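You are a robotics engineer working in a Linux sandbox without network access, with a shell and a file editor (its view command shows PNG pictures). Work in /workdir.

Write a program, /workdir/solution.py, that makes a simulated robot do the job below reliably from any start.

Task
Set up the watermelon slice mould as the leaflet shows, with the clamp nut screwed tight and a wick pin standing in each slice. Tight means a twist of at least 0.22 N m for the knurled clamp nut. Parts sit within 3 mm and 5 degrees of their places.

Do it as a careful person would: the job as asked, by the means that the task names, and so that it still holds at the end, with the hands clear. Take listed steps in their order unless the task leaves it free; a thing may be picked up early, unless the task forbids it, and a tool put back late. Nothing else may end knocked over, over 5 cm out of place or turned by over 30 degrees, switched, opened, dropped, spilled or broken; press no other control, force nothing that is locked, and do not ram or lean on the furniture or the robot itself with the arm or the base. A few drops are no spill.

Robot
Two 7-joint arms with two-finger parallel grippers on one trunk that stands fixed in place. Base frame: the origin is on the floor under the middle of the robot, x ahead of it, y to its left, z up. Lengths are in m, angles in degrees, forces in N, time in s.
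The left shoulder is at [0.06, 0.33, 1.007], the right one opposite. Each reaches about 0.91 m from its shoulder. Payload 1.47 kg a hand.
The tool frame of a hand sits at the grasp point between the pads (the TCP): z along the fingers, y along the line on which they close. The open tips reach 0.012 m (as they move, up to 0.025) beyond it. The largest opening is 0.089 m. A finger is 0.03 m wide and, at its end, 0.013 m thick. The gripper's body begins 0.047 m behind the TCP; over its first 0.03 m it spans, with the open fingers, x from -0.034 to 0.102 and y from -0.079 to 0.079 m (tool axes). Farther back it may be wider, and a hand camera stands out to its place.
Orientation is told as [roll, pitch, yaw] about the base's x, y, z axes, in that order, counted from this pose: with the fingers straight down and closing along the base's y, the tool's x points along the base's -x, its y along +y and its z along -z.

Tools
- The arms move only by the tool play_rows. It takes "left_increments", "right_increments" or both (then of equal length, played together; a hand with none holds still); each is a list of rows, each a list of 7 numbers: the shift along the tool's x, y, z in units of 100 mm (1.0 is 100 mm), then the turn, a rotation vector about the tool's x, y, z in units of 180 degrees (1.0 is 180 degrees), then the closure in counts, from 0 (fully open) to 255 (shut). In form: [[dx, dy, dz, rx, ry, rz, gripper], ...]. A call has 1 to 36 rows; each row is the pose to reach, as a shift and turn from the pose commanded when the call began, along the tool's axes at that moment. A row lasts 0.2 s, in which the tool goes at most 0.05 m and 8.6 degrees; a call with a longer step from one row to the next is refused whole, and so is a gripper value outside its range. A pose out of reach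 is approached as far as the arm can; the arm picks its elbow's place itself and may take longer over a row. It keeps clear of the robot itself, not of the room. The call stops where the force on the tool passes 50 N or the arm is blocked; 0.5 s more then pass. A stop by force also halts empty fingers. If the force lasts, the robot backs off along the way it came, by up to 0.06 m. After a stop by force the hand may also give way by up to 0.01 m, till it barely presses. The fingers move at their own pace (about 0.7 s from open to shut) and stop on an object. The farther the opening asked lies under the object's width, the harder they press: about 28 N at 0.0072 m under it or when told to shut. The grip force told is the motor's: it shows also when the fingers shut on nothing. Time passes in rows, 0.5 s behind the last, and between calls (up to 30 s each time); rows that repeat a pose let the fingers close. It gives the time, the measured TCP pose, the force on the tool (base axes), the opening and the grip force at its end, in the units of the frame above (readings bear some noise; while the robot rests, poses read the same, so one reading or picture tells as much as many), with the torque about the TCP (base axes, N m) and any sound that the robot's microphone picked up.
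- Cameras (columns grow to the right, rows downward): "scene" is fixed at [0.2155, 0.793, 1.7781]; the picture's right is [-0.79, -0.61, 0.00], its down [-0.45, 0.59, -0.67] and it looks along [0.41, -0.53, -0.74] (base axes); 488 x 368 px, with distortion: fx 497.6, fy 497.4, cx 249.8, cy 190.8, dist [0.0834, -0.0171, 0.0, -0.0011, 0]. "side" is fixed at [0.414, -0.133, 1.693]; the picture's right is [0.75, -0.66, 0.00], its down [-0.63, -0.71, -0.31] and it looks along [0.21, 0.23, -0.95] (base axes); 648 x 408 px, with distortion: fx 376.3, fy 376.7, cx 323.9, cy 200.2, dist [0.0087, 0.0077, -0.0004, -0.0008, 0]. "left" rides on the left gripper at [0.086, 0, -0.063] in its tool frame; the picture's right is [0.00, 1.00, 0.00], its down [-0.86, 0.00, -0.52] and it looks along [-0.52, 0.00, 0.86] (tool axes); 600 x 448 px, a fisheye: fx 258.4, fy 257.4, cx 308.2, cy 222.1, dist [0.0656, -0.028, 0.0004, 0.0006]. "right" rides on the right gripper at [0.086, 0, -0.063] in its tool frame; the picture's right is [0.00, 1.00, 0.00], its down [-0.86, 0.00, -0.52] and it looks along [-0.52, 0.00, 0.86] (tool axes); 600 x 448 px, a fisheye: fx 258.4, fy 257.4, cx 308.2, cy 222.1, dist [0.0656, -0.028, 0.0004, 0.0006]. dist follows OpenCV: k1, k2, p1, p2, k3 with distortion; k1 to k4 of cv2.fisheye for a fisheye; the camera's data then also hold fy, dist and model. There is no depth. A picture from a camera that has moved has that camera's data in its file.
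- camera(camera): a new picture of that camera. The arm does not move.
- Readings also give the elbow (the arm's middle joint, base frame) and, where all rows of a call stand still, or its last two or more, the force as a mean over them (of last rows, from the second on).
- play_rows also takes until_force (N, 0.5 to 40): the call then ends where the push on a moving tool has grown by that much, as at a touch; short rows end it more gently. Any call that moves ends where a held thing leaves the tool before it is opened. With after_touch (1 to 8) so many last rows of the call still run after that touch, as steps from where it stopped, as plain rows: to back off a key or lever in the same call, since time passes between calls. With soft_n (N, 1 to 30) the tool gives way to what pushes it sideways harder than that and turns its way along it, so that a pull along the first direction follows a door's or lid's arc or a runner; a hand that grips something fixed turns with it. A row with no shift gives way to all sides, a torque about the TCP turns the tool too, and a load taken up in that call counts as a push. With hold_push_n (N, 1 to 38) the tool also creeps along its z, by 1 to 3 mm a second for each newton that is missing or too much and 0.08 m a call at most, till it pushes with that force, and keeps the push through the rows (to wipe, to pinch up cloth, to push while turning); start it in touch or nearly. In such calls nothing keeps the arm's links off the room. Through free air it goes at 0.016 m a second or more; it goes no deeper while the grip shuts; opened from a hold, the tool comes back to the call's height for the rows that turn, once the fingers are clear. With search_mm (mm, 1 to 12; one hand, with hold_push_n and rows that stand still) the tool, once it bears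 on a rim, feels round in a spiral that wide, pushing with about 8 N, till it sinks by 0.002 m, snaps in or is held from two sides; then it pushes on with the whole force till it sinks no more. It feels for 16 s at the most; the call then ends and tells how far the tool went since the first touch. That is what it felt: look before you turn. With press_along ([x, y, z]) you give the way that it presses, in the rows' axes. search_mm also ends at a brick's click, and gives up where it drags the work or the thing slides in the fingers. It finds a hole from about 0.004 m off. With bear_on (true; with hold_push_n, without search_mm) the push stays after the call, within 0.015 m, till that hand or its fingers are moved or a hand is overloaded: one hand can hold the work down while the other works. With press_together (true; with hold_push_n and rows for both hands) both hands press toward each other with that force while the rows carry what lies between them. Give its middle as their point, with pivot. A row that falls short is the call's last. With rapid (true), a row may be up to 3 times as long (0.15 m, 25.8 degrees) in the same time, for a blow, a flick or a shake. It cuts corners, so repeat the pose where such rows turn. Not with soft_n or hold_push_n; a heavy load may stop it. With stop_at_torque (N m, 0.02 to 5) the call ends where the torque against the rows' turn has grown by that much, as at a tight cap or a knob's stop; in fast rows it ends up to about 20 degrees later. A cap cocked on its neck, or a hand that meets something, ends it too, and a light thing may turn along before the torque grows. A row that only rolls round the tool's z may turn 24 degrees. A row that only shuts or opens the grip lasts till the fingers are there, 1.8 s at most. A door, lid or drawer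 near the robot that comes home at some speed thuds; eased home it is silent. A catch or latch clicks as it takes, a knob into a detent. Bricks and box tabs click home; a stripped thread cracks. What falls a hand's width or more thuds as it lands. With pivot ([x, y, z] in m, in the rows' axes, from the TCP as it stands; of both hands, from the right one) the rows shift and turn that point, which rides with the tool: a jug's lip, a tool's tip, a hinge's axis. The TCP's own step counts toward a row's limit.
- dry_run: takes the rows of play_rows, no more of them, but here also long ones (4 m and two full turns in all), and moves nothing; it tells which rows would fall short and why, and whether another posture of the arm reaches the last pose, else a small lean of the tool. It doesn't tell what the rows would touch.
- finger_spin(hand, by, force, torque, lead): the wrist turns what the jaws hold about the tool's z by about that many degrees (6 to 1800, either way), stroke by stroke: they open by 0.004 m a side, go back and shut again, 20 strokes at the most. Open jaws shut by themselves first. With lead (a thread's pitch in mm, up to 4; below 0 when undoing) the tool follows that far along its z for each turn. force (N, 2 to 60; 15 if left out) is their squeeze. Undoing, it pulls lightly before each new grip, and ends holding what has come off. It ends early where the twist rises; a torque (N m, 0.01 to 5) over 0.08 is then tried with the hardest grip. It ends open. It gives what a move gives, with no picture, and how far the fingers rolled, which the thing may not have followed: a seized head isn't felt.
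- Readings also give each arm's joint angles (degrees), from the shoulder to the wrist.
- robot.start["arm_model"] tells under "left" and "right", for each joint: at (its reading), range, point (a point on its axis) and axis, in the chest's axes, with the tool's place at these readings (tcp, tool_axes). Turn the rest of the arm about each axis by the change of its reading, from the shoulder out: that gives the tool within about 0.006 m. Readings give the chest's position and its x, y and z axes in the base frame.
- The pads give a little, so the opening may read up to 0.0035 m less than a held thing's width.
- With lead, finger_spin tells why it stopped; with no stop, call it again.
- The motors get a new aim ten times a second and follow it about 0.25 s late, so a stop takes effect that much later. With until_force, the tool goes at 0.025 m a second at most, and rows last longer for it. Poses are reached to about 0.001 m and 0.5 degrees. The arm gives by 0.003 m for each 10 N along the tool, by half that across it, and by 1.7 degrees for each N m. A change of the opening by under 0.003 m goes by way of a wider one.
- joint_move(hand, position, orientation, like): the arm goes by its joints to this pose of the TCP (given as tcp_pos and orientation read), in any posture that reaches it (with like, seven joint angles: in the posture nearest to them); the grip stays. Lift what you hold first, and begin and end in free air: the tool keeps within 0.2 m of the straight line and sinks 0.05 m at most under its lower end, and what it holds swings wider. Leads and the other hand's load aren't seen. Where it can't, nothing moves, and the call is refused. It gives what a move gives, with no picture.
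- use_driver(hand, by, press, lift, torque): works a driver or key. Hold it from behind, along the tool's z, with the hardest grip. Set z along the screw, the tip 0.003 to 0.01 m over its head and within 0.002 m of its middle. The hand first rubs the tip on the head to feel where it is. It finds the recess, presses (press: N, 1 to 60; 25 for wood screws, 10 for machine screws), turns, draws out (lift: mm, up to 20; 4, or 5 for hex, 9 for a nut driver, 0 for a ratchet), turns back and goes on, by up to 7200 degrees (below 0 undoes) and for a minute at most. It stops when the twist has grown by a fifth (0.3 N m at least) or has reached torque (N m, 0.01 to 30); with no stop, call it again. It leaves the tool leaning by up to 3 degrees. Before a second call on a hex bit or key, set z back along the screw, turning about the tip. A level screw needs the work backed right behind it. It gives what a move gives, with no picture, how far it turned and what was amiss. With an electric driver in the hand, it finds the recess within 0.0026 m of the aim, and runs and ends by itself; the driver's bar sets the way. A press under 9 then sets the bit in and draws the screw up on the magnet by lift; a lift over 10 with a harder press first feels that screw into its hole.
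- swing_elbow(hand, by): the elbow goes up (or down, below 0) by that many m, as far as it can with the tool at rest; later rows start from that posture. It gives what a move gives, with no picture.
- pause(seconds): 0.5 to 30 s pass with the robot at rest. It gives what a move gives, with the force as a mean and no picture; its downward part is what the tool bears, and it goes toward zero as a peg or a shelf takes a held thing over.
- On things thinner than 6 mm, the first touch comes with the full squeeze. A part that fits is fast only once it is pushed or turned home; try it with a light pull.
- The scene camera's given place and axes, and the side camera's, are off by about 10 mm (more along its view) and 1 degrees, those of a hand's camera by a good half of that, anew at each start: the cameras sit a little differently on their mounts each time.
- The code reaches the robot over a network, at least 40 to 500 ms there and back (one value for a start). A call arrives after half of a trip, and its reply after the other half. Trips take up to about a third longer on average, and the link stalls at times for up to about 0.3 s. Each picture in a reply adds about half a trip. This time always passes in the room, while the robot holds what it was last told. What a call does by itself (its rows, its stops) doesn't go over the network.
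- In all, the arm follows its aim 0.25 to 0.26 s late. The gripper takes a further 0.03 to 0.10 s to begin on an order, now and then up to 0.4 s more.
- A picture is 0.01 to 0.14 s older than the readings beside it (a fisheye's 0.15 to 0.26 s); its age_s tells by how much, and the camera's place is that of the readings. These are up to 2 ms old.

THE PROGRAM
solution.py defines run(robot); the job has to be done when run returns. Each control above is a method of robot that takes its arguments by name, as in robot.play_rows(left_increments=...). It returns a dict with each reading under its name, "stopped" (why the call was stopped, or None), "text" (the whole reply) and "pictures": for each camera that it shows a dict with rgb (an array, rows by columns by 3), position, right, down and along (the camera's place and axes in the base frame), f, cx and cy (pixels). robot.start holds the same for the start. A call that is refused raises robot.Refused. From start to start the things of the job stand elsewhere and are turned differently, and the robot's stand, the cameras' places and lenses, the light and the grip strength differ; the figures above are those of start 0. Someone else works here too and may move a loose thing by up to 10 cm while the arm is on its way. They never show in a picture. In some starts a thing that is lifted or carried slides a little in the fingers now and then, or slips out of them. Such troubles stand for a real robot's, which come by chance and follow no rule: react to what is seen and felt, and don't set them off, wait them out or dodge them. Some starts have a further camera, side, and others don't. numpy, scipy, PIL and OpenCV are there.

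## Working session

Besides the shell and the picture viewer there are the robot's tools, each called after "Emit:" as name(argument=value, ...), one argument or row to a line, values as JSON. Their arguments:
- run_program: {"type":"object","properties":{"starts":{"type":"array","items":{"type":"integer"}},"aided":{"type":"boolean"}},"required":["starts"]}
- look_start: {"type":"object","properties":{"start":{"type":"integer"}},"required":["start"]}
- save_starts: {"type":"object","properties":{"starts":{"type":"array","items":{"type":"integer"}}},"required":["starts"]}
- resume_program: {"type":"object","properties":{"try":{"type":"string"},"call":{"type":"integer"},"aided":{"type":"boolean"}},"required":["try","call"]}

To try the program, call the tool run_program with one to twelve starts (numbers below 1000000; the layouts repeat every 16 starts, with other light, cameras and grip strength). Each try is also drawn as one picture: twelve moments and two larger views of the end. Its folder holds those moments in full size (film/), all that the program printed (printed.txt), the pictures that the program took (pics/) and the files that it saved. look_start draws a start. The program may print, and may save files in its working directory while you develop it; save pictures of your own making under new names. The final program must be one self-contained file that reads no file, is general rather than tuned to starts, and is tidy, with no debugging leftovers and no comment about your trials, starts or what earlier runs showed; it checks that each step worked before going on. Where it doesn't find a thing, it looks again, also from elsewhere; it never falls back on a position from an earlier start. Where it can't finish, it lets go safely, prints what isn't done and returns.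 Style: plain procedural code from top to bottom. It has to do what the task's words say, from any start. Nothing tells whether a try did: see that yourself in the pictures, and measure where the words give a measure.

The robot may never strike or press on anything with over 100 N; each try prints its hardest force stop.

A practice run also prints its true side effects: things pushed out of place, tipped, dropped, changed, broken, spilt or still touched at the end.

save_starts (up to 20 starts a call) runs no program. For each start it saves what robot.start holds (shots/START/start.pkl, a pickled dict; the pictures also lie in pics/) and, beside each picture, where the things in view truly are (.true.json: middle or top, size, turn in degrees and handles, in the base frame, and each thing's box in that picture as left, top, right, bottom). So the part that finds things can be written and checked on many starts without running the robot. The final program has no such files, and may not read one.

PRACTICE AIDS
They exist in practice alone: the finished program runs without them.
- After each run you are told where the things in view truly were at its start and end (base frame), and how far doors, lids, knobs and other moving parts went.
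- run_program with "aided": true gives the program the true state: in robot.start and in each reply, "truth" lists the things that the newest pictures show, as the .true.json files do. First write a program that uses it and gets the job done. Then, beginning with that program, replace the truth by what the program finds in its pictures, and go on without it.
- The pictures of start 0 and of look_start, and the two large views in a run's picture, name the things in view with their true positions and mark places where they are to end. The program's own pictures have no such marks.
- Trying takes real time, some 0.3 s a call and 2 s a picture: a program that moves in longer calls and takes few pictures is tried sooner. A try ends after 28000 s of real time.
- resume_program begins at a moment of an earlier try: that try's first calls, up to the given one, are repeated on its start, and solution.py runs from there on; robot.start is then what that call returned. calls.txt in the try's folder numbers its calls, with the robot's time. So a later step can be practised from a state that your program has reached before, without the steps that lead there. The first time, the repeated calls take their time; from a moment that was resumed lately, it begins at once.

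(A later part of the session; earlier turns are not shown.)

```bash
cd /workdir; cat src/4_planner.py
```

```text
# ---------------------------------------------------------------- choosing a grasp

def hold_at(point, axes, width, play, insets, shifts=(0,), tilts=range(-35, 36, 5), press=0, shut=0):
    """A way to hold a part, in mm.

    The point lies between the pads. They close along the first of the axes and come from the second, at one
    of the tilts. The play is how much wider than the part they open, when they come and when they go. The
    point may lie by one of the insets from the end of the fingers and by one of the shifts from their middle.
    On a thin part, the fingers press on by so much, to reach whatever it lies on. They shut to the width given.
    """
    closing, side = (np.eye(3)["xyz".index(axis)] for axis in axes)
    frame = pose_at(np.array(point) / 1000)
    frame[:3, :3] = np.c_[np.cross(closing, side), closing, side]
    return dict(frame=frame, width=width / 1000, coming=(width + play[0]) / 1000, going=(width + play[1]) / 1000,
                insets=insets, shifts=shifts, tilts=tilts, press=press / 1000, shut=shut / 1000)


ALL_ROUND, FROM_BELOW, CORNERS = range(-180, 180, 10), range(120, 241, 10), (0, 15, -15)
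# The first two holds of each kind are those that put it in its socket.
HOLDS = {
    "core": [hold_at((0, 0, 23), "yz", 34, (20, 10), (10, 6), (0, 6, -6), range(-110, 111, 5)),
             hold_at((0, 0, 25), "yz", 34, (7, 7), (6,), (5, -5, 10, -10), ALL_ROUND),
             hold_at((0, 0, 9), "yz", 34, (16, 10), (8, 4), (0, 6, -6), FROM_BELOW),
             hold_at((0, 0, 16), "zy", 32, (14, 8), (4, -6))],
    "divider": [hold_at((0, 0, 36), "yz", 2, (16, 7), (10, 7), (0, 6, -6), range(-60, 61, 5)),
                hold_at((0, 0, 40), "yz", 2, (8, 7), (7,), (0, 6, -6), range(-60, 61, 10)),
                hold_at((0, 0, 16), "xy", 60, (9, 8), (0,), CORNERS, press=4, shut=57.6),
                hold_at((0, 0, 24), "zy", 48, (9, 8), (0,), CORNERS, press=4, shut=45.6),
                hold_at((28, 0, 16), "zy", 32, (9, 8), (0,), tilts=(-10, 0, 10), press=3, shut=29.6),
                *[hold_at((0, 0, z), "xz", 60, (7, 7), (5,), (0, 10, -10), ALL_ROUND, shut=57.6) for z in (27, 5)],
                *[hold_at((x, 0, z), "yz", 2, (9, 7), (4,), (0, 10, -10), ALL_ROUND)
                  for x, z in ((25, 27), (25, 5), (0, 5), (7, 43))]],
    "nut": [hold_at((0, 0, 30), "yz", 32, (18, 10), (8, 5), (0, 6, -6), range(-105, 106, 5)),
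            hold_at((0, 0, 31), "yz", 32, (7, 7), (5,), (5, -5, 10, -10), ALL_ROUND),
            hold_at((0, 0, 2), "yz", 38, (14, 10), (8,), (0,), FROM_BELOW),
            hold_at((0, 0, 19), "zy", 38, (14, 8), (4, -6))],
    "pin": [hold_at((0, 0, 55), "yz", 12, (16, 3.5), (6, 3.6), (0, 4, -4, 8, -8, 11, -11), range(-60, 61, 5)),
            hold_at((0, 0, 55), "yz", 12, (7, 5), (4, 2), (0, 5, -5, 10, -10), ALL_ROUND),
            *[hold_at((0, 0, z), "xy", 3, (9, 8), (1,), (0, 7, -7), range(-40, 41, 5), press=3) for z in (23, 12)],
            *[hold_at((0, 0, z), "xy", 3, (7, 5), (3, 1), (0, 10, -10), range(-60, 61, 15)) for z in (6, 18)]],
}
SYMMETRY = {"core": 60, "divider": 180, "nut": 15, "pin": 15}
FREE_SPOTS = [(-0.065, 0.12), (0.13, 0.08), (0.13, -0.08), (-0.06, -0.11), (0.12, 0.2), (0.1, -0.2), (-0.065, 0.22)]
UPWARD = np.array([math.cos(rise) * level(a) + math.sin(rise) * UP
                   for a in np.arange(0, 360, 7.5) for rise in np.radians(np.arange(0, 91, 5))])


@functools.cache
def hand_pieces(width, opening):
    """Boxes round the hand and its wrist while the fingers travel between these openings."""
    inner, outer, tip = width / 2, opening / 2, tip_reach(width)
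    finger = [box((-0.015, 0.015), (inner, outer + 0.0128), (tip - 0.039, tip)),
              box((-0.011, 0.011), (inner, outer + 0.0167), (-0.035, tip - 0.017)),
              box((-0.018, 0.018), (inner, outer + 0.02), (-0.047, -0.033)),
              box((-0.005, 0.005), (inner, outer + 0.041), (-0.047, -0.01 - 0.25 * width))]
    return np.array(finger + [piece * [1, -1, 1] for piece in finger] + [
        box((-0.036, 0.06), (-0.079, 0.079), (-0.077, -0.047)),
        box((0.06, 0.115), (-0.03, 0.03), (-0.1, -0.047)),
        box((-0.07, 0.05), (-0.05, 0.05), (-0.25, -0.09))])


def obstacle(pieces, directions):
    """The directions, and how far each piece reaches along each of them."""
    return directions, np.array([(piece @ directions).max(0) for piece in pieces], np.float32)


def obstacles_of(part):
    return obstacle(surroundings(part), FRAME["pan"][:3, :3] @ UPWARD.T)


def clearance(obstacles, pieces):
    directions, extents = obstacles
    return min((np.float32(piece @ directions).min(0) - extents).max(1).min() for piece in pieces)


def strain(hand, tools, height):
    """How awkward it is for the arm to take each of these poses, and to lift from it to that height."""
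    lifted = tools.copy()
    lifted[:, 2, 3] = FRAME["pan"][2, 3] + height
    span, twist, bend, spin = np.abs(arm_posture(hand, np.stack([tools, lifted])))
    pitch = np.degrees(np.arcsin(np.clip(tools[:, 2, 0], -1, 1)))
    roll = np.degrees(np.arctan2(tools[:, 2, 1], -tools[:, 2, 2]))
    able = ((span > 0.28) & (span < [[0.642], [0.655]]) & (twist < 95) & (bend > 15) & (spin < 150)).all(0)
    able &= (np.abs(roll) < 50) & (pitch > -50) & (pitch < 70)
    cost = spin[0] / 30 + 200 * np.maximum(0, span.max(0) - 0.615) + (np.abs(pitch - 10) + np.abs(roll)) / 10
    return np.where(able, cost, np.inf)


def grasps_of(holds, flips=(0,)):
    """Each hold with each pose of the tool on the part, and its drawback."""
    grasps = []
    for rank, hold in enumerate(holds):
        for inset, shift, tilt, flip in itertools.product(hold["insets"], hold["shifts"], hold["tilts"], flips):
            tool = hold["frame"] @ tool_at((0, 0, 0), [0, tilt, 0]) @ pose_at(angles=[0, 0, flip])
            off_pad = pose_at([shift / 1000, 0, inset / 1000 - tip_reach(hold["width"])])
            grasps.append((hold, tool @ off_pad, 3 * rank + 2 * (hold["insets"][0] - inset) + 0.04 * shift ** 2))
    return grasps


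def carrying_height(kind):
    return HOLDS[kind][0]["frame"][2, 3] + 0.112


def alike(poses, step):
    """The poses, and those that differ from them by steps round the part's axis."""
    return [pose @ pose_at(angles=[0, 0, angle]) for pose in poses for angle in range(0, 360, step)]


def plan_move(part, grasps, starts, ends, hands=tuple(SIDE)):
    """The cheapest grasp that takes a part at one of the starts and leaves it at one of the ends, or None.

    If starts or ends is None, that half of the move is left open.
    """
    def best(poses, opening, limit):
        if poses is None:
            return 0, None
        costs = strain(hand, np.reshape(poses, (-1, 4, 4)) @ grasp, carrying_height(part["kind"]))
        found = np.inf, None
        for i in np.argsort(costs):
            if costs[i] >= min(limit, found[0]):
                break
            gap = clearance(obstacles, apply(poses[i] @ grasp, hand_pieces(hold["width"], opening)))
            if gap > 0.0002:
                found = min(found, (costs[i] + 2000 * max(0, 0.008 - gap), poses[i]), key=lambda option: option[0])
        return found

    obstacles, plan, lowest = obstacles_of(part), None, 1000
    for (hold, grasp, cost), hand in itertools.product(grasps, hands):
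        cost += 3 * sum(who == hand and length(grasp - how) < 0.4 for who, how in part["failed"])
        first, start = best(starts, hold["coming"], lowest - cost) if cost < lowest else (np.inf, None)
        second, end = best(ends, hold["going"], lowest - cost - first) if cost + first < lowest else (np.inf, None)
        if cost + first + second < lowest:
            lowest = cost + first + second
            plan = dict(hand=hand, hold=hold, grasp=grasp, start=start, end=end)
    return plan


def plan_touch(part, top):
    """A hand, and the pose in which its shut fingers rest on the top of a part, as upright as may be."""
    obstacles, options = obstacles_of(part), []
    for hand, spin, shift in itertools.product(SIDE, range(-90, 91, 15), (0, 0.005)):
        toward = bearing(hand, top)
        tool = tool_at(top + tip_reach(0) * UP - shift * level(toward), [0, 0, toward + 180 + spin])
        tool = within_reach(hand, tool, top, 0.635)
        tilt = 180 - lean(tool)
        tool = shifted(tool, 0.006 * math.tan(math.radians(tilt)) * UP)
        gap = clearance(obstacles, apply(tool, hand_pieces(0, 0)))
        options.append((tilt + abs(spin) / 30 + 100 * shift + 3000 * max(0, 0.005 - gap), hand, tool))
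    return min(options, key=lambda option: option[0])[1:]


def plan_drag(part, attempt):
    """A hand, the pose in which it rests on a part, and a stroke that brings the part out into the open.

    Each attempt favours another direction.
    """
    pieces, obstacles = pieces_of(part["kind"], pose_of(part)), obstacles_of(part)
    corners = np.vstack(pieces)
    top = corners[corners[:, 2] > corners[:, 2].max() - 0.003].mean(0)
    hand, tool = plan_touch(part, 0.3 * top + 0.7 * pieces[0].mean(0))
    moving = [piece + 0.008 * UP for piece in pieces] + list(apply(tool, hand_pieces(0, 0)))

    def merit(angle):
        gaps = [clearance(obstacles, [piece + far * level(angle) for piece in moving]) for far in (0.01, 0.02, 0.04)]
        return sum(gaps) - 0.005 * level(angle) @ level(bearing(hand, top) + 137 * attempt)

    return hand, tool, 0.035 * level(max(range(0, 360, 15), key=merit))


def resting_places(part, poses):
    """The part, turned as in these poses, on each other spot of the mat that is free."""
    kind, obstacles, places = part["kind"], obstacles_of(part), []
    for (x, y), pose in itertools.product(FREE_SPOTS, poses):
        spot = apply(FRAME["board"], (x, y, 0))
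        corners = np.vstack([*pieces_of(kind, pose), pose[:3, 3]])
        pose = shifted(pose, spot - [*(corners.min(0) + corners.max(0))[:2] / 2, corners[:, 2].min()])
        free = clearance(obstacles, pieces_of(kind, shifted(pose, 0.012 * UP))) > 0.0115
        if free and length(spot - middle_of(kind, pose_of(part))) > 0.045:
            places.append(pose)
    return places


def meeting_place(tools, start):
    """A pose of a part in which both hands, with these poses on it, can hold it; or None. Best not over the pan."""
    left, right = (-tools[hand][:3, 2] for hand in SIDE)
    between = np.eye(4)
    between[:3, :3] = [axis / (length(axis) + 1e-9) for axis in (np.cross(left, right), left - right, left + right)]
    between[:3, 3] = -between[:3, :3] @ (0.03 * UP)
    poses = np.array([pose_at(apply(FRAME["board"], (x, y, 0.15)), [0, -out, yaw]) @ between for x in (0.02, -0.04)
                      for y in (-0.17, 0, 0.17) for out in (0, 15, 30) for yaw in (-50, -25, 0, 25, 50)])
    costs = sum(strain(hand, poses @ tools[hand] @ pose_at(-0.03 * UP), 0.2) for hand in SIDE)
    aside = (poses[:, 1, 3] - FRAME["pan"][1, 3]) * np.sign(start[1, 3] - FRAME["pan"][1, 3]) > 0.1
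    return poses[(costs - 10 * aside).argmin()] if costs.min() < 30 and abs(left @ right) < 0.7 else None


def plan_hand_over(part, grasps, starts, sockets):
    """One hand lifts a part and holds it out, so that the other can take it by its top."""
    for giver in sorted(SIDE, key=lambda hand: length(starts[0][:3, 3] - shoulder(hand))):
        taking = plan_move(part, grasps_of(HOLDS[part["kind"]][:1]), None, sockets, [OTHER[giver]])
        if taking is None:
            continue
        tools = [turn @ taking["grasp"] for turn in alike([np.eye(4)], 180)]
        taker = obstacle([apply(tool, piece) for tool in tools
                          for piece in hand_pieces(taking["hold"]["width"], taking["hold"]["coming"])],
                         np.r_[UPWARD, -UPWARD][::3].T)
        options = [(hold, grasp, cost) for hold, grasp, cost in grasps
                   if clearance(taker, apply(grasp, hand_pieces(hold["width"], hold["going"]))) > 0.003]
        while giving := plan_move(part, options, starts, None, [giver]):
            for turn, tool in zip(alike([np.eye(4)], 180), tools):
                meeting = meeting_place({giver: giving["grasp"], OTHER[giver]: tool}, starts[0])
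                if meeting is not None:
                    return dict(giving, then=dict(taking, grasp=tool, start=meeting, end=taking["end"] @ turn))
            options = [option for option in options if length(option[1] - giving["grasp"]) > 0.4]
    return None


def plan_by_mat(part, usual, every, starts):
    """Set a core or nut on its foot. Else lay the part down, best where it can then be stood up. Else just lift it."""
    kind = part["kind"]
    headings = (135, 180, 225) if kind in STORES else (90, 135, 180, 225, 270)
    lying = resting_places(part, [pose_at(angles=[0, 90, yaw]) @ pose_at(angles=[0, 0, 90]) for yaw in headings])
    lying = alike(lying, 180 if kind == "divider" else 30)
    plan = None
    if kind not in STORES:
        standing = alike(resting_places(part, [np.eye(4)]), 30)
        plan = plan_move(part, usual, starts, standing)
        if plan is None and (second := plan_move(part, usual, lying, standing)):
            plan = plan_move(part, every, starts, alike([second["start"]], 30))
    return plan or plan_move(part, every, starts, lying) or plan_move(part, every, starts, None)


def choose_plan(part, frame):
    """Straight into its socket on that frame; else by way of the other hand, or of the mat."""
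    kind, poses = part["kind"], [pose_of(part)]
    upright = lean(poses[0]) < 1
    if kind == "core" and lean(poses[0]) > 20 and "shine" not in part:
        poses.append(poses[0] @ END_FOR_END)    # its ends have not been told apart yet
    starts = alike(poses, SYMMETRY[kind] if kind == "divider" or upright else 15)
    usual, every = grasps_of(HOLDS[kind][:2]), grasps_of(HOLDS[kind], (0, 180))
    if frame in part["sockets"] and (kind != "core" or upright):
        sockets = alike([FRAME[frame] @ part["sockets"][frame]], SYMMETRY[kind])
        plan = plan_move(part, usual, starts, sockets) or kind in STORES and plan_hand_over(part, every, starts, sockets)
        if plan:
            plan.get("then", plan)["into"] = frame
            return plan
    return plan_by_mat(part, usual, every, starts)
```

```bash
cd /workdir; cat src/5_job.py
```

```text
# ---------------------------------------------------------------- finding things

SEARCH_VIEWS = [(-8, -115), (0, 0), (-8, 115)]
SOCKET_PLAY = {"core": (2.5, 2.5, 2), "divider": (3, 3, 2.5), "nut": (5, 5, 12), "pin": (9, 9, 3.5)}     # mm


def nearer_hand(place):
    return min(SIDE, key=lambda hand: length(place - shoulder(hand)))


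def survey():
    """Find the pan and calibrate the cameras on it. Returns the pictures taken."""
    rows = {}
    for hand in SIDE:
        AIM[hand], OPENING[hand] = FRAME[hand], WIDEST
        inward = np.clip(AIM[hand][1, 3], -0.3, 0.36) - AIM[hand][1, 3]
        rows[hand + "_increments"] = [row_to(hand, shifted(AIM[hand], [0, y, 0])) for y in np.linspace(0, inward, 9)]
    call("play_rows", **rows)
    for x, z in ((0.58, 0.98), (0.52, 1.03), (0.62, 1.02)):
        for hand in ("right", "left"):
            swing(hand, tool_at([x, 0.02 + 0.19 * SIDE[hand], z], [0, 32, 180 - 15 * SIDE[hand]]))
        call("pause", seconds=0.5)
        shots = [look(hand) for hand in SIDE]
        rough = search_rim(shots, np.array([0.7, 0.03, 0.79]), 0.25, np.arange(-0.08, 0.081, 0.008), 0.003)[1]
        dbg("rough", rough)  #dev
        FRAME["pan"] = pose_at(rough - RIM_HEIGHT * UP)
        views = [view(hand, rough, *how) for hand in ("right", "left") for how in CALIBRATION_VIEWS]
        if calibrate(views, rough):
            FRAME["board"] = FRAME["pan"]
            FRAME["board"] = fit(views, BOARD, FRAME["pan"], STANDING)
            dbg("calibrated", FRAME["pan"][:3, 3], FRAME["board"][:3, 3], heading(FRAME["board"][:, 0]))  #dev
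            return shots + views
    raise Setback("the pan was not found")


def look_round(place, distance):
    """Pictures of a place from three sides, taken with the hand clear of the wall and the leaflet."""
    hand, obstacles, shots = nearer_hand(place), obstacles_of(None), []
    for tilt, spin in SEARCH_VIEWS:
        pose = view_pose(hand, place, tilt, spin, distance)
        while clearance(obstacles, apply(pose, hand_pieces(0, WIDEST))) < 0.012:
            pose = shifted(pose, 0.03 * (apply(FRAME["board"], (-0.05, 0, 0.25)) - pose[:3, 3]))
        travel(hand, drawn_in(hand, pose))
        shots.append(look(hand))
    return shots


def note_socket(part, pose):
    """If this pose puts a part in a free socket of its kind, note that. Parts of one kind swap their sockets."""
    kind = part["kind"]
    for owner in parts_of(kind) if kind == "pin" or lean(pose) < 10 else ():
        for frame, socket in owner["sockets"].items():
            off = middle_of(kind, pose) - middle_of(kind, FRAME[frame] @ socket)
            if owner["on"] != frame and length(1000 * off / SOCKET_PLAY[kind]) < 1:
                owner["sockets"][frame], part["sockets"][frame] = part["sockets"][frame], socket
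                part.update(on=frame, pose=socket)
                dbg("  in socket", frame, off * 1000)  #dev
                return True
    return False


def settle(part, shots, pose):
    """Note a pose that was found. A part that stands on its end, or lies on its face, is set quite level."""
    kind = part["kind"]
    floor = ground(height_map(part), middle_of(kind, pose))
    if kind == "core" and pose[:3, 2] @ (UP if abs(pose[2, 2]) > 0.9 else part["pose"][:3, 2]) < 0:
        pose = pose @ END_FOR_END
    if kind in ("core", "nut") and lean(pose) < 20 and abs(pose[2, 3] - floor) < 0.006:
        pose = fit(shots, part, pose_at([*pose[:2, 3], floor]), STANDING)
    if kind == "divider" and abs(pose[2, 1]) > 0.996 and abs(middle_of(kind, pose)[2] - floor) < 0.0035:
        pose = pose_at([*pose[:2, 3], floor + 0.001], [0, 90, heading(pose[:, 2])]) @ pose_at(angles=[0, 0, 90])
        pose = fit(shots, part, pose, STANDING, about=pose_at(middle_of(kind, pose)))
    if not note_socket(part, pose):
        note_pose(part, "room", pose)
        part["tumbled"] |= lean(pose) > 20
    dbgpart("found", part)  #dev


def find(part, shots=None):
    """Search for a part: in the pictures given, round the place where it was last, then all over the board."""
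    spots = [middle_of(part["kind"], pose_of(part))] + [apply(FRAME["board"], (0.03, y, 0)) for y in (0, 0.25, -0.25)]
    visited, glimpses = [], []
    for spot in spots:
        wide = shots or look_round(np.r_[spot[:2], FRAME["board"][2, 3]], 0.28)
        for place in sightings(wide, part):
            if sum(length(place - other) < 0.012 for other in visited) > 1:
                continue
            visited.append(place)
            close = shots or look_round(place, 0.17)
            pose, quality = (search_pin if part["kind"] == "pin" else search_pose)(close, part, place)
            dbg("search", part["kind"], place, quality)  #dev
            if part["kind"] == "pin" and fit_quality(close, part, pose) > 0.3 and note_socket(part, pose):
                return None
            if quality > 0.5:
                return settle(part, close, pose)
            glimpses.append((quality, close, pose))
        shots = None
    quality, close, pose = max(glimpses, key=lambda glimpse: glimpse[0], default=(0, None, None))
    if quality < 0.15:
        raise Setback(f"the {part['kind']} was not found")
    return settle(part, close, pose)


def mislay(part):
    note_pose(part, "room", pose_of(part))
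    part["on"] = None


def lose(part, reason):
    mislay(part)
    raise Setback(f"the {part['kind']} {reason}")


def support(shots, part, pose):
    """By how many points the visible outline of a part speaks for a pose, rather than against it."""
    counts, shares = matches(shots, part, pose).T
    dbg("  match", counts, shares)  #dev
    return counts @ (2 * shares - 1)


def update(part, shot, pose):
    """The pose of a part that is about to be taken, as a new picture shows it."""
    if part["on"] == "room":
        pose = fit([shot], part, pose, STANDING, about=pose_at(middle_of(part["kind"], pose)))
        if part["kind"] == "core" and lean(pose) < 5:
            pose = fit_core_face([shot], pose)
        seen = pose
    else:
        seen = fit([shot], part, pose, SLOTTED)
    if support([shot], part, seen) < -6:
        lose(part, "is not where it was")
    note_pose(part, part["on"], pose)
    dbgpart("update", part, seen)  #dev
    return pose


def upside_down(core, shot):
    """Whether the core stands on its top. Once it has been turned over, its two ends are compared."""
    shine = bevel_shine(shot, pose_of(core))
    dbg("  shine", shine)  #dev
    if shine > core.get("shine", 0.075 if core["tumbled"] else 0.04):
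        return False
    core.update(shine=0.9 * shine, pose=core["pose"] @ END_FOR_END)
    return True


# ---------------------------------------------------------------- moving a part

# How far over its place in a socket a part meets the opening.
ENTRY = {"pan": {"core": 0.028, "divider": 0.032, "nut": 0.0035, "pin": 0.01}, "board": {"divider": 0.0145, "pin": 0.019}}
NUDGES = [(0, 0), (1, 0), (0, 1), (-1, 0), (0, -1), (1, 1), (-1, 1), (-1, -1), (1, -1), (2, 0), (0, 2), (-2, 0), (0, -2)]


def backed_off(tool, distance):
    """The pose drawn back upward, in the plane of the pads."""
    way = UP - tool[2, 1] * tool[:3, 1]
    return shifted(tool, distance * way / length(way))


def holds_something(hand):
    return NOW[hand + "_grip_width"] > OPENING[hand] + 0.001


def close_on(part, plan, pose):
    """Feel down to the grasp and shut the fingers. Tells whether they hold the part."""
    hand, hold, tool = plan["hand"], plan["hold"], pose @ plan["grasp"]
    if not move(hand, backed_off(tool, 0.008), until_force=8):
        move(hand, tool, step=0.003, rest=1, until_force=6)
    dbghand("at", hand)  #dev
    if (FRAME[hand] - tool)[2, 3] > 0.004:
        return False
    if hold["press"]:
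        move(hand, backed_off(AIM[hand], -hold["press"]), rest=1)
        dbghand("pressed", hand)  #dev
    move(hand, opening=hold["shut"])
    dbghand("shut", hand)  #dev
    if not (holds_something(hand) and -0.004 < NOW[hand + "_grip_width"] - hold["width"] < 0.002):
        return False
    note_pose(part, hand, pose)
    part["pose"][1, 3] = inverse(plan["grasp"])[1, 3]
    return True


def take(part, plan):
    """Close the fingers on a part and lift it. Tells whether the plan still held."""
    hand, grasp, pose = plan["hand"], plan["grasp"], plan["start"]
    travel(hand, backed_off(pose @ grasp, 0.06), plan["hold"]["coming"])
    for closer in (True, False) if part["on"] == "room" else (False,):
        shot = look(hand)
        pose = update(part, shot, pose)
        change = inverse(plan["start"]) @ pose
        if length(change[:3, 3]) > 0.003 or abs(heading(change[:, 0])) > 8:
            return False
        if closer and move(hand, backed_off(pose @ grasp, 0.03), rest=2, until_force=8):
            lose(part, "is in the way of the fingers")
    if part["kind"] == "core" and "into" in plan and upside_down(part, shot):
        return False
    if not close_on(part, plan, pose):
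        lose(part, "is not between the fingers")
    move(hand, shifted(AIM[hand], 0.021 * UP), step=0.007)
    dbgpart("lifted", part)  #dev
    return True


def drag(part, attempt):
    """Rest the finger tips on a part that cannot be grasped where it lies, and draw it away from there."""
    hand, touch, stroke = plan_drag(part, attempt)
    dbg("SHOVE", hand, angles_of(touch).round(), stroke)  #dev
    travel(hand, shifted(touch, 0.035 * UP), 0)
    mislay(part)
    move(hand, shifted(touch, -0.003 * UP), step=0.003, until_force=4)
    move(hand, shifted(AIM[hand], -0.002 * UP))
    move(hand, shifted(AIM[hand], stroke), step=0.004, until_force=6)
    move(hand, shifted(AIM[hand], 0.03 * UP), step=0.006)


def hand_over(part, giving, taking):
    giver, taker = giving["hand"], taking["hand"]
    go(giver, taking["start"] @ inverse(part["pose"]), height=carrying_height(part["kind"]))
    dbgpart("offered", part)  #dev
    go(taker, backed_off(pose_of(part) @ taking["grasp"], 0.05), taking["hold"]["coming"])
    if not close_on(part, taking, pose_of(part)):
        move(taker, backed_off(AIM[taker], 0.05), opening=taking["hold"]["coming"], step=0.01)
        raise Setback(f"the {part['kind']} was not handed over")
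    move(giver, opening=giving["hold"]["going"])
    move(giver, AIM[giver] @ pose_at(-0.06 * UP), step=0.02)
    park(giver)
    dbgpart("handed", part)  #dev


def lower(hand, goal, entry):
    """Go down till the part meets something, slowest at the opening. Returns the height left over the goal."""
    heights = [AIM[hand][2, 3] - goal[2, 3]]
    while heights[-1] > -0.004:
        heights.append(heights[-1] - (0.002 if -0.003 < heights[-1] - entry < 0.006 else 0.004))
    move(hand, *[shifted(goal, height * UP) for height in heights[1:]], rest=2, until_force=6)
    dbghand("down %.1f" % (1000 * (FRAME[hand] - goal)[2, 3]), hand)  #dev
    return (FRAME[hand] - goal)[2, 3]


def feel_in(hand, goal, entry):
    """Feel for the opening and lower the part into it. Returns the height left over the goal, or None.

    A part that has slid in the fingers meets everything early. One that gives way in them sinks bit by bit.
    """
    ahead, drop = level(heading(goal[:, 1]) + 90), min(0.007, 0.45 * entry)
    height, misses, strays = entry + 0.016, [entry, entry], []
    for x, y in NUDGES + NUDGES[:5]:
        strays.append((FRAME[hand] - AIM[hand])[:3, 3] * [1, 1, 0])
        aim = shifted(goal, 0.0015 * (x * ahead + y * np.cross(UP, ahead)) - sum(strays) / (len(strays) + 1.5))
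        before = sorted(misses)[-2]
        clear = shifted(AIM[hand], (goal[2, 3] + max(height, before) + 0.005 - AIM[hand][2, 3]) * UP)
        move(hand, clear, shifted(aim, (clear - goal)[2, 3] * UP))
        height = lower(hand, aim, entry)
        if height < before - drop:
            break
        misses.append(height)
        dbg("!! blocked")  #dev
    if height > misses[-1] - drop / 2 and height > 0.0015:
        return None
    while 0.0015 < height < before - 0.001:
        aim = shifted(aim, (FRAME[hand] - AIM[hand])[:3, 3] * [1, 1, 0])
        before, height = height, lower(hand, aim, entry)
    return height


def let_go(plan):
    """Take any pull off a part, open the fingers and draw back."""
    hand = plan["hand"]
    pull = -NOW[hand + "_contact_force"][2]
    if pull > 0.8:
        move(hand, shifted(AIM[hand], -0.001 * min(4, pull + 0.5) * UP), rest=1)
        dbghand("eased", hand)  #dev
    move(hand, opening=plan["hold"]["going"])
    move(hand, backed_off(AIM[hand], 0.055), step=0.025, rest=2)


def put_in(part, plan):
    """Carry a part to its socket, feel it in and let go. A pin has to meet the bottom of its hole."""
    hand, frame, kind = plan["hand"], plan["into"], part["kind"]
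    socket, entry = inverse(FRAME[frame]) @ plan["end"], ENTRY[frame][kind]
    go(hand, shifted(plan["end"] @ inverse(part["pose"]), (entry + 0.026) * UP), height=carrying_height(kind))
    if frame == "pan":
        track_pan(look(hand))
    dbgpan()  #dev
    dbgpart("hover", part)  #dev
    height = feel_in(hand, FRAME[frame] @ socket @ inverse(part["pose"]), entry)
    if height is None or kind == "pin" and height < -0.0035:
        raise Setback(f"the {kind} does not go in")
    dbgpart("in", part)  #dev
    part.update(on=frame, pose=socket)
    let_go(plan)


def spare_place(part, plan):
    """Where a held part can be set down: on the mat, turned as at either end of its way, or else where it was."""
    poses = [turned(pose, yaw * UP, np.zeros(3)) for pose in (plan["start"], plan["end"]) if pose is not None
             for yaw in range(0, 360, 30)]
    spare = plan_move(part, [(plan["hold"], plan["grasp"], 0)], None, resting_places(part, poses), [plan["hand"]])
    return spare["end"] if spare else plan["start"]


def put_down(part, plan, place):
    hand, goal = plan["hand"], place @ inverse(part["pose"])
    go(hand, shifted(goal, 0.025 * UP), height=carrying_height(part["kind"]))
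    lower(hand, goal, 0)
    mislay(part)
    let_go(plan)


def in_socket(part, shots):
    """Whether the pictures show a part in its socket."""
    socket = pose_of(part)
    if part["kind"] == "pin":
        return any(pose is not None and lean(pose) < 10 for pose in (fit_pin(shot, socket) for shot in shots))
    pose = fit(shots, part, socket, SEATED)
    dbgpart("seated", part, pose)  #dev
    dbg("  off", (pose - socket)[:3, 3] * 1000, lean(pose))  #dev
    return support(shots, part, pose) > 6 and length((pose - socket)[:3, 3]) < 0.003 and lean(pose) < 5


def check_socket(part, hand):
    """Make sure of a part that has been put in: from where the hand is, and in doubt from all round."""
    shot = look(hand)
    if part["on"] == "pan":
        track_pan(shot)
    if not (in_socket(part, [shot]) or in_socket(part, look_round(middle_of(part["kind"], pose_of(part)), 0.17))):
        lose(part, "is not in its socket")


def carry_out(part, plan):
    """Move a part as planned, as far as that goes."""
    try:
        if not take(part, plan):
            return
        if "then" in plan:
            hand_over(part, plan, plan["then"])
            plan = plan["then"]
        if "into" in plan:
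            put_in(part, plan)
            check_socket(part, plan["hand"])
        else:
            put_down(part, plan, spare_place(part, plan) if plan["end"] is None else plan["end"])
    except Setback as setback:
        print("Trying again:", setback)
        dbgtrouble(part)  #dev
        withdraw(part, plan.get("then", plan) if part["on"] == OTHER[plan["hand"]] else plan)


def clear_away(hand):
    """Let go of anything that the fingers have caught, and bring the hand up."""
    if holds_something(hand):
        move(hand, opening=min(WIDEST, NOW[hand + "_grip_width"] + 0.006))
    move(hand, raised(AIM[hand], 0.13))


def withdraw(part, plan):
    """After a setback: set down what is still held, and bring the hand up."""
    hand = plan["hand"]
    part["failed"].append((hand, plan["grasp"]))
    if part["on"] == hand and holds_something(hand):
        try:
            move(hand, raised(AIM[hand], carrying_height(part["kind"])), step=0.01)
            return put_down(part, plan, spare_place(part, plan))
        except Setback as setback:
            print("Not set down:", setback)
    if part["on"] == hand:
        mislay(part)
        part["tumbled"] = True
    clear_away(hand)


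# ---------------------------------------------------------------- the clamp nut

PITCH = 0.00125
STROKE = 210
TWIST = 0.33


def roll(hand, by, sink=0.0, **stops):
    """Turn the tool about its own axis. Returns how far it turned."""
    start, shares = AIM[hand], np.linspace(0, 1, math.ceil(abs(by) / (6 if stops else 22)) + 1)[1:]
    closure, wrist = row_to(hand, start)[6], NOW[hand + "_joint angles"][6]
    rows = [[0, 0, float(10 * sink * share), 0, 0, float(by / 180 * share), closure] for share in shares]
    reply = call("play_rows", **{hand + "_increments": rows}, **stops)
    AIM[hand] = start @ pose_at(sink * UP, [0, 0, by])
    if reply["stopped"] or apart(FRAME[hand], AIM[hand]) > 0.02:
        lose_aim()
        if "asked" not in (reply["stopped"] or ""):
            raise Setback(reply["stopped"] or f"the {hand} hand fell short")
        return min(by - 1, abs(NOW[hand + "_joint angles"][6] - wrist))
    return by


def reach_round(nut, spin):
    """Bring the open fingers round the knob of the nut. Returns the hand and the pose from which it came."""
    knob = apply(pose_of(nut), 0.049 * UP)
    hand = nearer_hand(knob)
    grip = tool_at(knob, [0, 0, bearing(hand, knob) + 180 + spin])
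    above, near, grip = (within_reach(hand, shifted(grip, z * UP), knob, 0.646) for z in (0.04, 0.012, 0))
    travel(hand, above, 0.044)
    move(hand, near, step=0.02)
    move(hand, grip, step=0.004, rest=1)
    return hand, above


def tighten(nut):
    """Run the nut down stroke by stroke, then twist it while bearing on the pan."""
    hand, above = reach_round(nut, STROKE / 2)
    for _ in range(14):
        move(hand, opening=0)
        by = roll(hand, STROKE, PITCH * STROKE / 360, stop_at_torque=0.12)
        dbghand("stroke %d" % by, hand)  #dev
        move(hand, opening=0.042)
        roll(hand, -max(by, 1))
        if by < STROKE:
            break
    idle = NOW[hand + "_moment"][2]
    move(hand, opening=0)
    move(hand, shifted(AIM[hand], -0.005 * UP), rest=3)
    twist = 0
    for _ in range(20):
        roll(hand, 1.5)
        twist = abs(NOW[hand + "_moment"][2] - idle)
        dbghand("twist %.2f" % twist, hand)  #dev
        if twist > TWIST:
            break
    move(hand, shifted(AIM[hand], 0.005 * UP), opening=0.044)
    move(hand, above, rest=2)
    nut["pose"] = pose_at(RIM_HEIGHT * UP)
    check_socket(nut, hand)
    dbgpan()  #dev
    if twist < TWIST:
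        raise Setback("the nut does not get tight")
    nut["tight"] = True


def unscrew(nut):
    """Loosen the nut while bearing on the pan, then run it up till it sits free on the stud."""
    hand, _ = reach_round(nut, -STROKE / 2)
    nut["tight"] = False
    move(hand, opening=0)
    move(hand, shifted(AIM[hand], -0.005 * UP), rest=3)
    roll(hand, -30, stop_at_torque=1)
    move(hand, shifted(AIM[hand], 0.005 * UP), opening=0.042)
    roll(hand, 30)
    for _ in range(12):
        move(hand, opening=0)
        roll(hand, -STROKE, -PITCH * STROKE / 360, stop_at_torque=1)
        dbghand("undone", hand)  #dev
        move(hand, opening=0.042)
        roll(hand, STROKE)
    move(hand, shifted(AIM[hand], 0.04 * UP), rest=2)
    nut["pose"] = nut["sockets"]["pan"]
    check_socket(nut, hand)
    dbgpan()  #dev


# ---------------------------------------------------------------- the wick pins

def pin_offsets(pins):
    """How far the top of each pin stands off the axis of its hole; None for a pin that is not seen."""
    middle = apply(FRAME["pan"], 0.065 * UP)
    offsets = [None] * len(pins)
    for spin in (0, 50, -50):
        shot = view(nearer_hand(middle), middle, 0, spin, 0.15)
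        track_pan(shot)
        for i, pin in enumerate(pins):
            pose = fit_pin(shot, pose_of(pin)) if offsets[i] is None else None
            if pose is not None:
                offsets[i] = (apply(pose, 0.06 * UP) - apply(pose_of(pin), 0.06 * UP)) * [1, 1, 0]
        if all(offset is not None for offset in offsets):
            break
    return offsets


def right_pin(pin, offset):
    """Rest the finger tips on the head of a pin and draw it upright, till its shaft bears on the far side of the hole."""
    hand, touch = plan_touch(pin, apply(pose_of(pin), 0.06 * UP) + offset)
    stroke = -offset * (1 + 0.0021 / length(offset))
    park(OTHER[hand])
    go(hand, shifted(touch, 0.006 * UP), 0, height=0.115, rest=1)
    way = [(0, 4), (0, 2), (0, 1), (0, -1.8), (0, -1.8), (0.33, -1.8), (0.67, -1.8), *[(1, -1.8)] * 3,
           (1, -0.9), (1, 0.5), (1, 3), (1, 8)]
    move(hand, *[shifted(touch, share * stroke + height / 1000 * UP) for share, height in way])


def stand_pins_up(pins):
    """The pins are loose in their holes. Right the one that leans most, till all stand within about four degrees.

    Tells whether they do. A pin that is not seen in its hole has to be found again.
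    """
    for attempt in range(60):
        offsets = pin_offsets(pins)
        dbgpins(offsets)  #dev
        for pin, offset in zip(pins, offsets):
            if offset is None:
                mislay(pin)
                return False
        pin, offset = max(zip(pins, offsets), key=lambda pair: length(pair[1]))
        if length(offset) < min(0.0039, 0.0034 + 0.00002 * attempt):
            return True
        right_pin(pin, offset)
    raise Setback("not all pins stand upright")


# ---------------------------------------------------------------- the job

def is_due(part):
    """Whether all that the leaflet puts in before this kind of part is in the pan."""
    return all(other["on"] == "pan" for other in itertools.takewhile(lambda other: other["kind"] != part["kind"], PARTS))


def lies_in_pan(part):
    off_middle = (middle_of(part["kind"], pose_of(part)) - FRAME["pan"][:3, 3])[:2]
    return part["on"] in ("room", None) and length(off_middle) < RIM_RADIUS


def make_room(part):
    """Take the mould apart round a part that has fallen into it: pins, nut, the two nearest dividers, or else the core.

    Tells whether anything could be taken out.
    """
    dbg("MAKE ROOM")  #dev
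    place, before = apply(pose_of(part), 0.024 * UP), sum(other["on"] == "pan" for other in PARTS)
    for pin in seated("pin"):
        bring(pin, inward=False)
    for nut in seated("nut"):
        unscrew(nut)
        bring(nut, inward=False)
    nearest = sorted(seated("divider") or seated("core"), key=lambda other: length(pose_of(other)[:3, 3] - place))
    for other in itertools.islice((other for other in nearest if choose_plan(other, "board")), 2):
        bring(other, inward=False)
    return sum(other["on"] == "pan" for other in PARTS) < before


def bring(part, inward):
    """Bring a part into the pan, or out of it, however often it has to be found and taken again."""
    for attempt in range(15):
        if part["on"] is None:
            find(part)
        frame = "pan" if inward and is_due(part) else "board"
        if part["on"] == frame or frame not in part["sockets"] and part["on"] == "room" and not lies_in_pan(part):
            return
        plan = choose_plan(part, frame)
        dbgplan(part, plan)  #dev
        if (plan is None or attempt % 5 == 4) and lies_in_pan(part) and make_room(part):
            mislay(part)
        elif plan is None:
            drag(part, attempt)
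        else:
            carry_out(part, plan)
    raise Setback(f"a {part['kind']} could not be put in its place")


def next_step():
    """Do the first open step of the leaflet, unless a part lies loose in the pan. Tells whether all is done."""
    nut, = parts_of("nut")
    waiting = [part for part in PARTS if part["on"] != "pan"]
    if nut["on"] == "pan" and not nut["tight"]:
        tighten(nut)
    elif waiting:
        bring(max(waiting, key=lies_in_pan), inward=True)
    else:
        return stand_pins_up(parts_of("pin"))
    return False


def set_up():
    shots = survey()
    for part in parts_of("core") + parts_of("nut"):
        find(part, shots)
    setbacks = 0
    for _ in range(60):
        try:
            if next_step():
                return
        except Setback as setback:
            setbacks += 1
            if setbacks > 3:
                raise
            print("Trying again:", setback)
            for hand in SIDE:
                clear_away(hand)
    raise Setback("parts keep leaving their places")


def open_steps():
    done = {"seating the core": seated("core"), "slotting the dividers": len(seated("divider")) == 6,
            "tightening the nut": parts_of("nut")[0]["tight"], "standing the wick pins": False}
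    return [step for step in done if not done[step]]


def run(robot):
    robot = dbgwrap(robot)  #dev
    ROBOT["link"] = robot
    PARTS[:] = list_parts()
    read(robot.start)
    try:
        set_up()
        print("The mould is set up.")
    except Setback as setback:
        print(f"Stopped, since {setback}. Not done: {', '.join(open_steps())}.")
    for hand in SIDE if "pan" in FRAME else ():
        try:
            clear_away(hand)
            park(hand)
        except Setback as setback:
            print(f"The {hand} hand is not parked: {setback}")
    dbgend()  #dev
```

```bash
cd /workdir; cat src/2_camera.py
```

```text
# ---------------------------------------------------------------- the hand cameras

CAMERA_AT = np.array([0.086, 0, -0.063])
CAMERA_AXES = np.array([[0, -0.8556, -0.5176], [1, 0, 0], [0, -0.5176, 0.8556]])
MOUNT = {hand: np.zeros(6) for hand in SIDE}    # shift (m) and turn (rad) of each camera on its hand
BALANCE = {hand: np.ones(3) for hand in SIDE}   # gains that take the colour cast out


def look(hand):
    """A picture, with all that is needed to use it later."""
    picture = ROBOT["link"].camera(camera=hand)["pictures"][hand]
    shot = dict(picture, hand=hand, tool=FRAME[hand], rgb=picture["rgb"].astype(np.float32))
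    shot["clear"] = clear_view(shot, NOW[hand + "_grip_width"])
    return shot


def camera_of(shot):
    """Place and axes of the camera."""
    mount = MOUNT[shot["hand"]]
    axes = shot["tool"][:3, :3] @ CAMERA_AXES @ cv2.Rodrigues(mount[3:])[0]
    return apply(shot["tool"], CAMERA_AT + mount[:3]), axes


def lens(shot, angle):
    return np.polyval([*shot["dist"][3::-1], 1], angle * angle)


def project(shot, points):
    eye, axes = camera_of(shot)
    x, y, z = np.moveaxis((points - eye) @ axes, -1, 0)
    off_axis = np.hypot(x, y) + 1e-12
    angle = np.minimum(np.arctan2(off_axis, z), 1.45)
    scale = angle * lens(shot, angle) / off_axis
    return np.stack([shot["cx"] + shot["f"] * scale * x, shot["cy"] + shot["fy"] * scale * y], -1)


def rays(shot, pixels):
    """Lines of sight, in the camera's axes."""
    x, y = (pixels[..., 0] - shot["cx"]) / shot["f"], (pixels[..., 1] - shot["cy"]) / shot["fy"]
    angle = radius = np.hypot(x, y) + 1e-12
    for _ in range(6):
        angle = radius / lens(shot, angle)
    return np.stack([x / radius * np.sin(angle), y / radius * np.sin(angle), np.cos(angle)], -1)


def meet_level(shot, sight, z):
    eye, axes = camera_of(shot)
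    way = sight @ axes.T
    return eye + way * (z - eye[2]) / way[:, 2:]


def sample(image, pixels):
    where = np.resize(pixels, (pixels.size // 512 + 1, 256, 2)).astype(np.float32)
    values = cv2.remap(image, where, None, cv2.INTER_LINEAR).reshape(-1, *image.shape[2:])
    return values[:pixels.size // 2].reshape(pixels.shape[:-1] + image.shape[2:])


def paint(image, pixels, value):
    cv2.fillConvexPoly(image, cv2.convexHull(np.round(pixels * 8).astype(np.int32)), value, shift=3)


def tip_reach(opening):
    """How far the finger tips stand out beyond the TCP."""
    return np.interp(opening, [0.033, 0.046, 0.067, 0.089], [0.025, 0.0233, 0.0193, 0.012])


def clear_view(shot, opening):
    """1 where the picture shows the room, 0 on the gripper and outside the lens."""
    v, u = np.indices(shot["rgb"].shape[:2])
    clear = (np.hypot(u - shot["cx"], v - shot["cy"]) < 1.12 * shot["f"]).astype(np.float32)
    clear[:2] = clear[-2:] = 0
    pad, tip = opening / 2, tip_reach(opening)
    finger = [box((-0.016, 0.016), (pad - 0.0005, pad + 0.009), (tip - 0.039, tip + 0.001), 0.01),
              box((-0.01, 0.01), (pad, pad + 0.015), (tip - 0.039, tip + 0.001), 0.01),
              box((-0.021, 0.021), (pad - 0.002, pad + 0.024), (tip - 0.05, tip - 0.027), 0.01),
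              box((-0.022, 0.022), (pad - 0.004, pad + 0.045), (-0.06, tip - 0.042), 0.01)]
    body = box((-0.03, 0.034), (-0.075, 0.075), (-0.06, -0.046), 0.01)
    for piece in [body] + finger + [points * [1, -1, 1] for points in finger]:
        paint(clear, project(shot, apply(shot["tool"], piece)), 0)
    return clear


def view_pose(hand, target, tilt, spin, distance, aside=0.0):
    """A tool pose whose camera has the target in front of it."""
    sight = CAMERA_AXES @ [aside, -0.2, 1]
    pose = tool_at((0, 0, 0), [0, tilt, bearing(hand, target) + 180 + spin])
    pose = shifted(pose, target - apply(pose, CAMERA_AT + distance * sight / length(sight)))
    return raised(within_reach(hand, pose, target, 0.625), 0.1)


def view(hand, target, *how):
    travel(hand, view_pose(hand, target, *how))
    return look(hand)


# ---------------------------------------------------------------- the pan

RIM_RADIUS, RIM_HEIGHT, PAN_FLOOR = 0.0772, 0.047, 0.015
GLARE = {"rim": 0.0}    # how much larger the bright rim looks than it is
MAT_COLOUR = np.array([0.82, 1.0, 0.92])
CALIBRATION_VIEWS = [(35, -95, 0.19), (5, -60, 0.17), (10, 0, 0.26, 0.45), (8, 0, 0.19, -0.45), (35, 95, 0.19)]


def level_grid(middle, half, step):
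    across = np.arange(-round(half / step), round(half / step) + 1) * step
    return middle + grid(across, across, [0.0])[:, :, 0]


def rings(middle, angles, radii):
    return middle + np.array([level(a) for a in angles])[:, None] * np.asarray(radii)[:, None]


def ring_scores(shot, image, places, step, radius, faint):
    """How well a bright disc of this radius, round each place of a level grid, fits an image."""
    pixels = project(shot, places)
    slopes = np.gradient(cv2.GaussianBlur(sample(image, pixels), (0, 0), 1.2))
    weight = sample(shot["clear"], pixels) / (np.hypot(*slopes) + faint)
    around = level_grid(np.zeros(3), radius + 3 * step, step)
    distance = length(around, axis=2) + 1e-9
    ring = np.exp(-0.5 * ((distance - radius) / step) ** 2)
    return -sum(cv2.filter2D(slopes[i] * weight, -1, ring * around[..., i] / distance / ring.sum(),
                             borderType=cv2.BORDER_CONSTANT) for i in (0, 1))


def search_rim(shots, middle, half, heights, step):
    """Score and middle of the best rim near a place. Several pictures may disagree a little."""
    best = (-1.0, middle)
    for height in heights:
        places = level_grid(middle + height * UP, half + RIM_RADIUS, step)
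        scores = [ring_scores(shot, np.log(shot["rgb"].min(2) + 20), places, step, RIM_RADIUS, 0.02) for shot in shots]
        score = np.mean([ndimage.maximum_filter(s, 3 * len(shots) - 2) for s in scores], 0)
        if score.max() > best[0]:
            best = score.max(), places.reshape(-1, 3)[score.argmax()]
    return best


def slot_heading(shot, middle, near):
    """The heading of the pan, within 30 degrees of near, from the six slots in its wall."""
    angles = near + np.arange(0, 360, 0.5)
    pixels = project(shot, rings(middle, angles, np.linspace(0.071, 0.073, 4)))
    pale = np.log(sample(shot["rgb"].min(2), pixels).mean(1) + 20)
    seen = ndimage.gaussian_filter1d(sample(shot["clear"], pixels).min(1), 8, mode="wrap") > 0.97
    dip = ndimage.gaussian_filter1d(pale, 10, mode="wrap") - ndimage.gaussian_filter1d(pale, 2, mode="wrap")
    return angles[np.clip(dip * seen, 0, 0.15).reshape(6, -1).sum(0).argmax()] - 30


def rim_edge(shot, middle, reach):
    """Lines of sight to the outer edge of the rim."""
    pixels = project(shot, rings(middle, range(0, 360, 3), RIM_RADIUS + np.arange(-reach, reach, 0.0001)))
    colours = sample(shot["rgb"], pixels)
    fall = -ndimage.gaussian_filter1d(colours.min(2), 5, axis=1, order=1, mode="nearest")
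    line, at = np.arange(len(fall)), fall.argmax(1)
    inner = colours[line, np.maximum(at - 12, 0)]
    good = (at > 4) & (at < fall.shape[1] - 5) & (fall[line, at] > 0.9) & (inner.min(1) > 0.72 * inner.max(1))
    good &= sample(shot["clear"], pixels).min(1) > 0.99
    return rays(shot, pixels[line, at][good])


def rim_slots(shot, middle, yaw, reach):
    """Lines of sight to the middles of the wall slots, and their angles in the pan."""
    across = np.arange(-reach - 0.006, reach + 0.006, 0.0001)[:, None, None]
    found, angles = [], []
    for angle in range(30, 360, 60):
        strip = rings(middle, [yaw + angle], np.linspace(0.0712, 0.0724, 4)) + across * level(yaw + angle + 90)
        pixels = project(shot, strip)
        pale = sample(shot["rgb"].min(2), pixels).mean(1)
        slope = ndimage.gaussian_filter1d(pale, 4, order=1, mode="nearest")
        pair = np.minimum(-slope[:-46], slope[46:])
        at = pair.argmax() + 23
        if pair.max() < 0.5 or sample(shot["clear"], pixels).min() < 0.99 or not 45 < at < len(pale) - 45:
            continue
        dark = pale[at - 15:at + 15].min()
        sides = [np.flatnonzero(run <= dark + 0.6 * (np.median(run[-12:]) - dark))
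                 for run in (pale[at:at + 45], pale[at:at - 45:-1])]
        if all(len(side) for side in sides) and 25 < sides[0][-1] + sides[1][-1] < 68:
            found.append(pixels[at + (sides[0][-1] - sides[1][-1]) // 2].mean(0))
            angles.append(angle)
    return rays(shot, np.reshape(found, (-1, 2))), np.array(angles)


def rim_marks(shot, middle, yaw, reach):
    return (rim_edge(shot, middle, reach), *rim_slots(shot, middle, yaw, reach))


def rim_misfit(shot, marks, middle, yaw):
    edge, slots = (meet_level(shot, sight, middle[2]) - middle for sight in marks[:2])
    angles = np.radians(yaw + marks[2])
    return np.r_[(length(edge, axis=1) - RIM_RADIUS - GLARE["rim"]) / 0.0006,
                 (slots[:, 1] * np.cos(angles) - slots[:, 0] * np.sin(angles)) / 0.0004]


def calibrate(shots, rough):
    """Work out where the pan is and how the cameras sit, from pictures of its rim."""
    def misfit(x):
        MOUNT.update(left=x[:6], right=x[6:12])
        GLARE["rim"] = x[16]
        parts = [rim_misfit(shot, found, x[12:15], math.degrees(x[15])) for shot, found in zip(shots, marks)]
        return np.concatenate(parts + [x[:12] / 0.011, [x[16] / 0.0002]])

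    middles = [search_rim([shot], rough, 0.03, np.arange(-0.03, 0.031, 0.005), 0.0015)[1] for shot in shots]
    yaw = np.median([slot_heading(shot, middle, 0) for shot, middle in zip(shots, middles)])
    marks = [rim_marks(shot, middle, yaw, 0.004) for shot, middle in zip(shots, middles)]
    x = np.r_[np.zeros(12), np.median(middles, 0), math.radians(yaw), 0]
    for _ in range(3):
        x = least_squares(misfit, x, loss="soft_l1", x_scale=1e-3).x
        errors = misfit(x)
        marks = [rim_marks(shot, x[12:15], math.degrees(x[15]), 0.002) for shot in shots]
    FRAME["pan"] = pose_at(x[12:15] - RIM_HEIGHT * UP, [0, 0, math.degrees(x[15])])
    for hand in SIDE:
        mat = apply(FRAME["pan"], box((0.11, 0.19), (-0.25, 0.25), (0, 0), 0.01))
        colours = np.vstack([sample(shot["rgb"], project(shot, mat))[sample(shot["clear"], project(shot, mat)) > 0.99]
                             for shot in shots if shot["hand"] == hand])
        BALANCE[hand] = MAT_COLOUR / np.median(colours / (colours[:, 1:2] + 1e-6), 0)
    return (np.abs(errors) < 0.7).sum() > 70 * len(shots)


def track_pan(shot):
    """Follow the pan, which lies loose on the board. Tells whether it was seen."""
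    middle, yaw = apply(FRAME["pan"], RIM_HEIGHT * UP), heading(FRAME["pan"][:, 0])
    for search in (0, 0.12):
        if search:
            score, middle = search_rim([shot], middle, search, [0], 0.0015)
            if score < 0.4:
                break
        yaw = max(yaw, slot_heading(shot, middle, yaw), key=lambda yaw: len(rim_slots(shot, middle, yaw, 0.002)[1]))
        x = np.zeros(3)
        for reach in (0.004, 0.002):
            marks = rim_marks(shot, middle + [x[0], x[1], 0], yaw + x[2], reach)
            fit = least_squares(lambda x: np.r_[rim_misfit(shot, marks, middle + [x[0], x[1], 0], yaw + x[2]),
                                                x / [0.002, 0.002, 0.6]],
                                x, loss="cauchy", f_scale=0.7, x_scale=[1e-3, 1e-3, 1])
            x = fit.x
        if (np.abs(fit.fun) < 0.8).sum() > 30:
            FRAME["pan"] = pose_at(middle + [x[0], x[1], -RIM_HEIGHT], [0, 0, yaw + x[2]])
            return True
    return False
```

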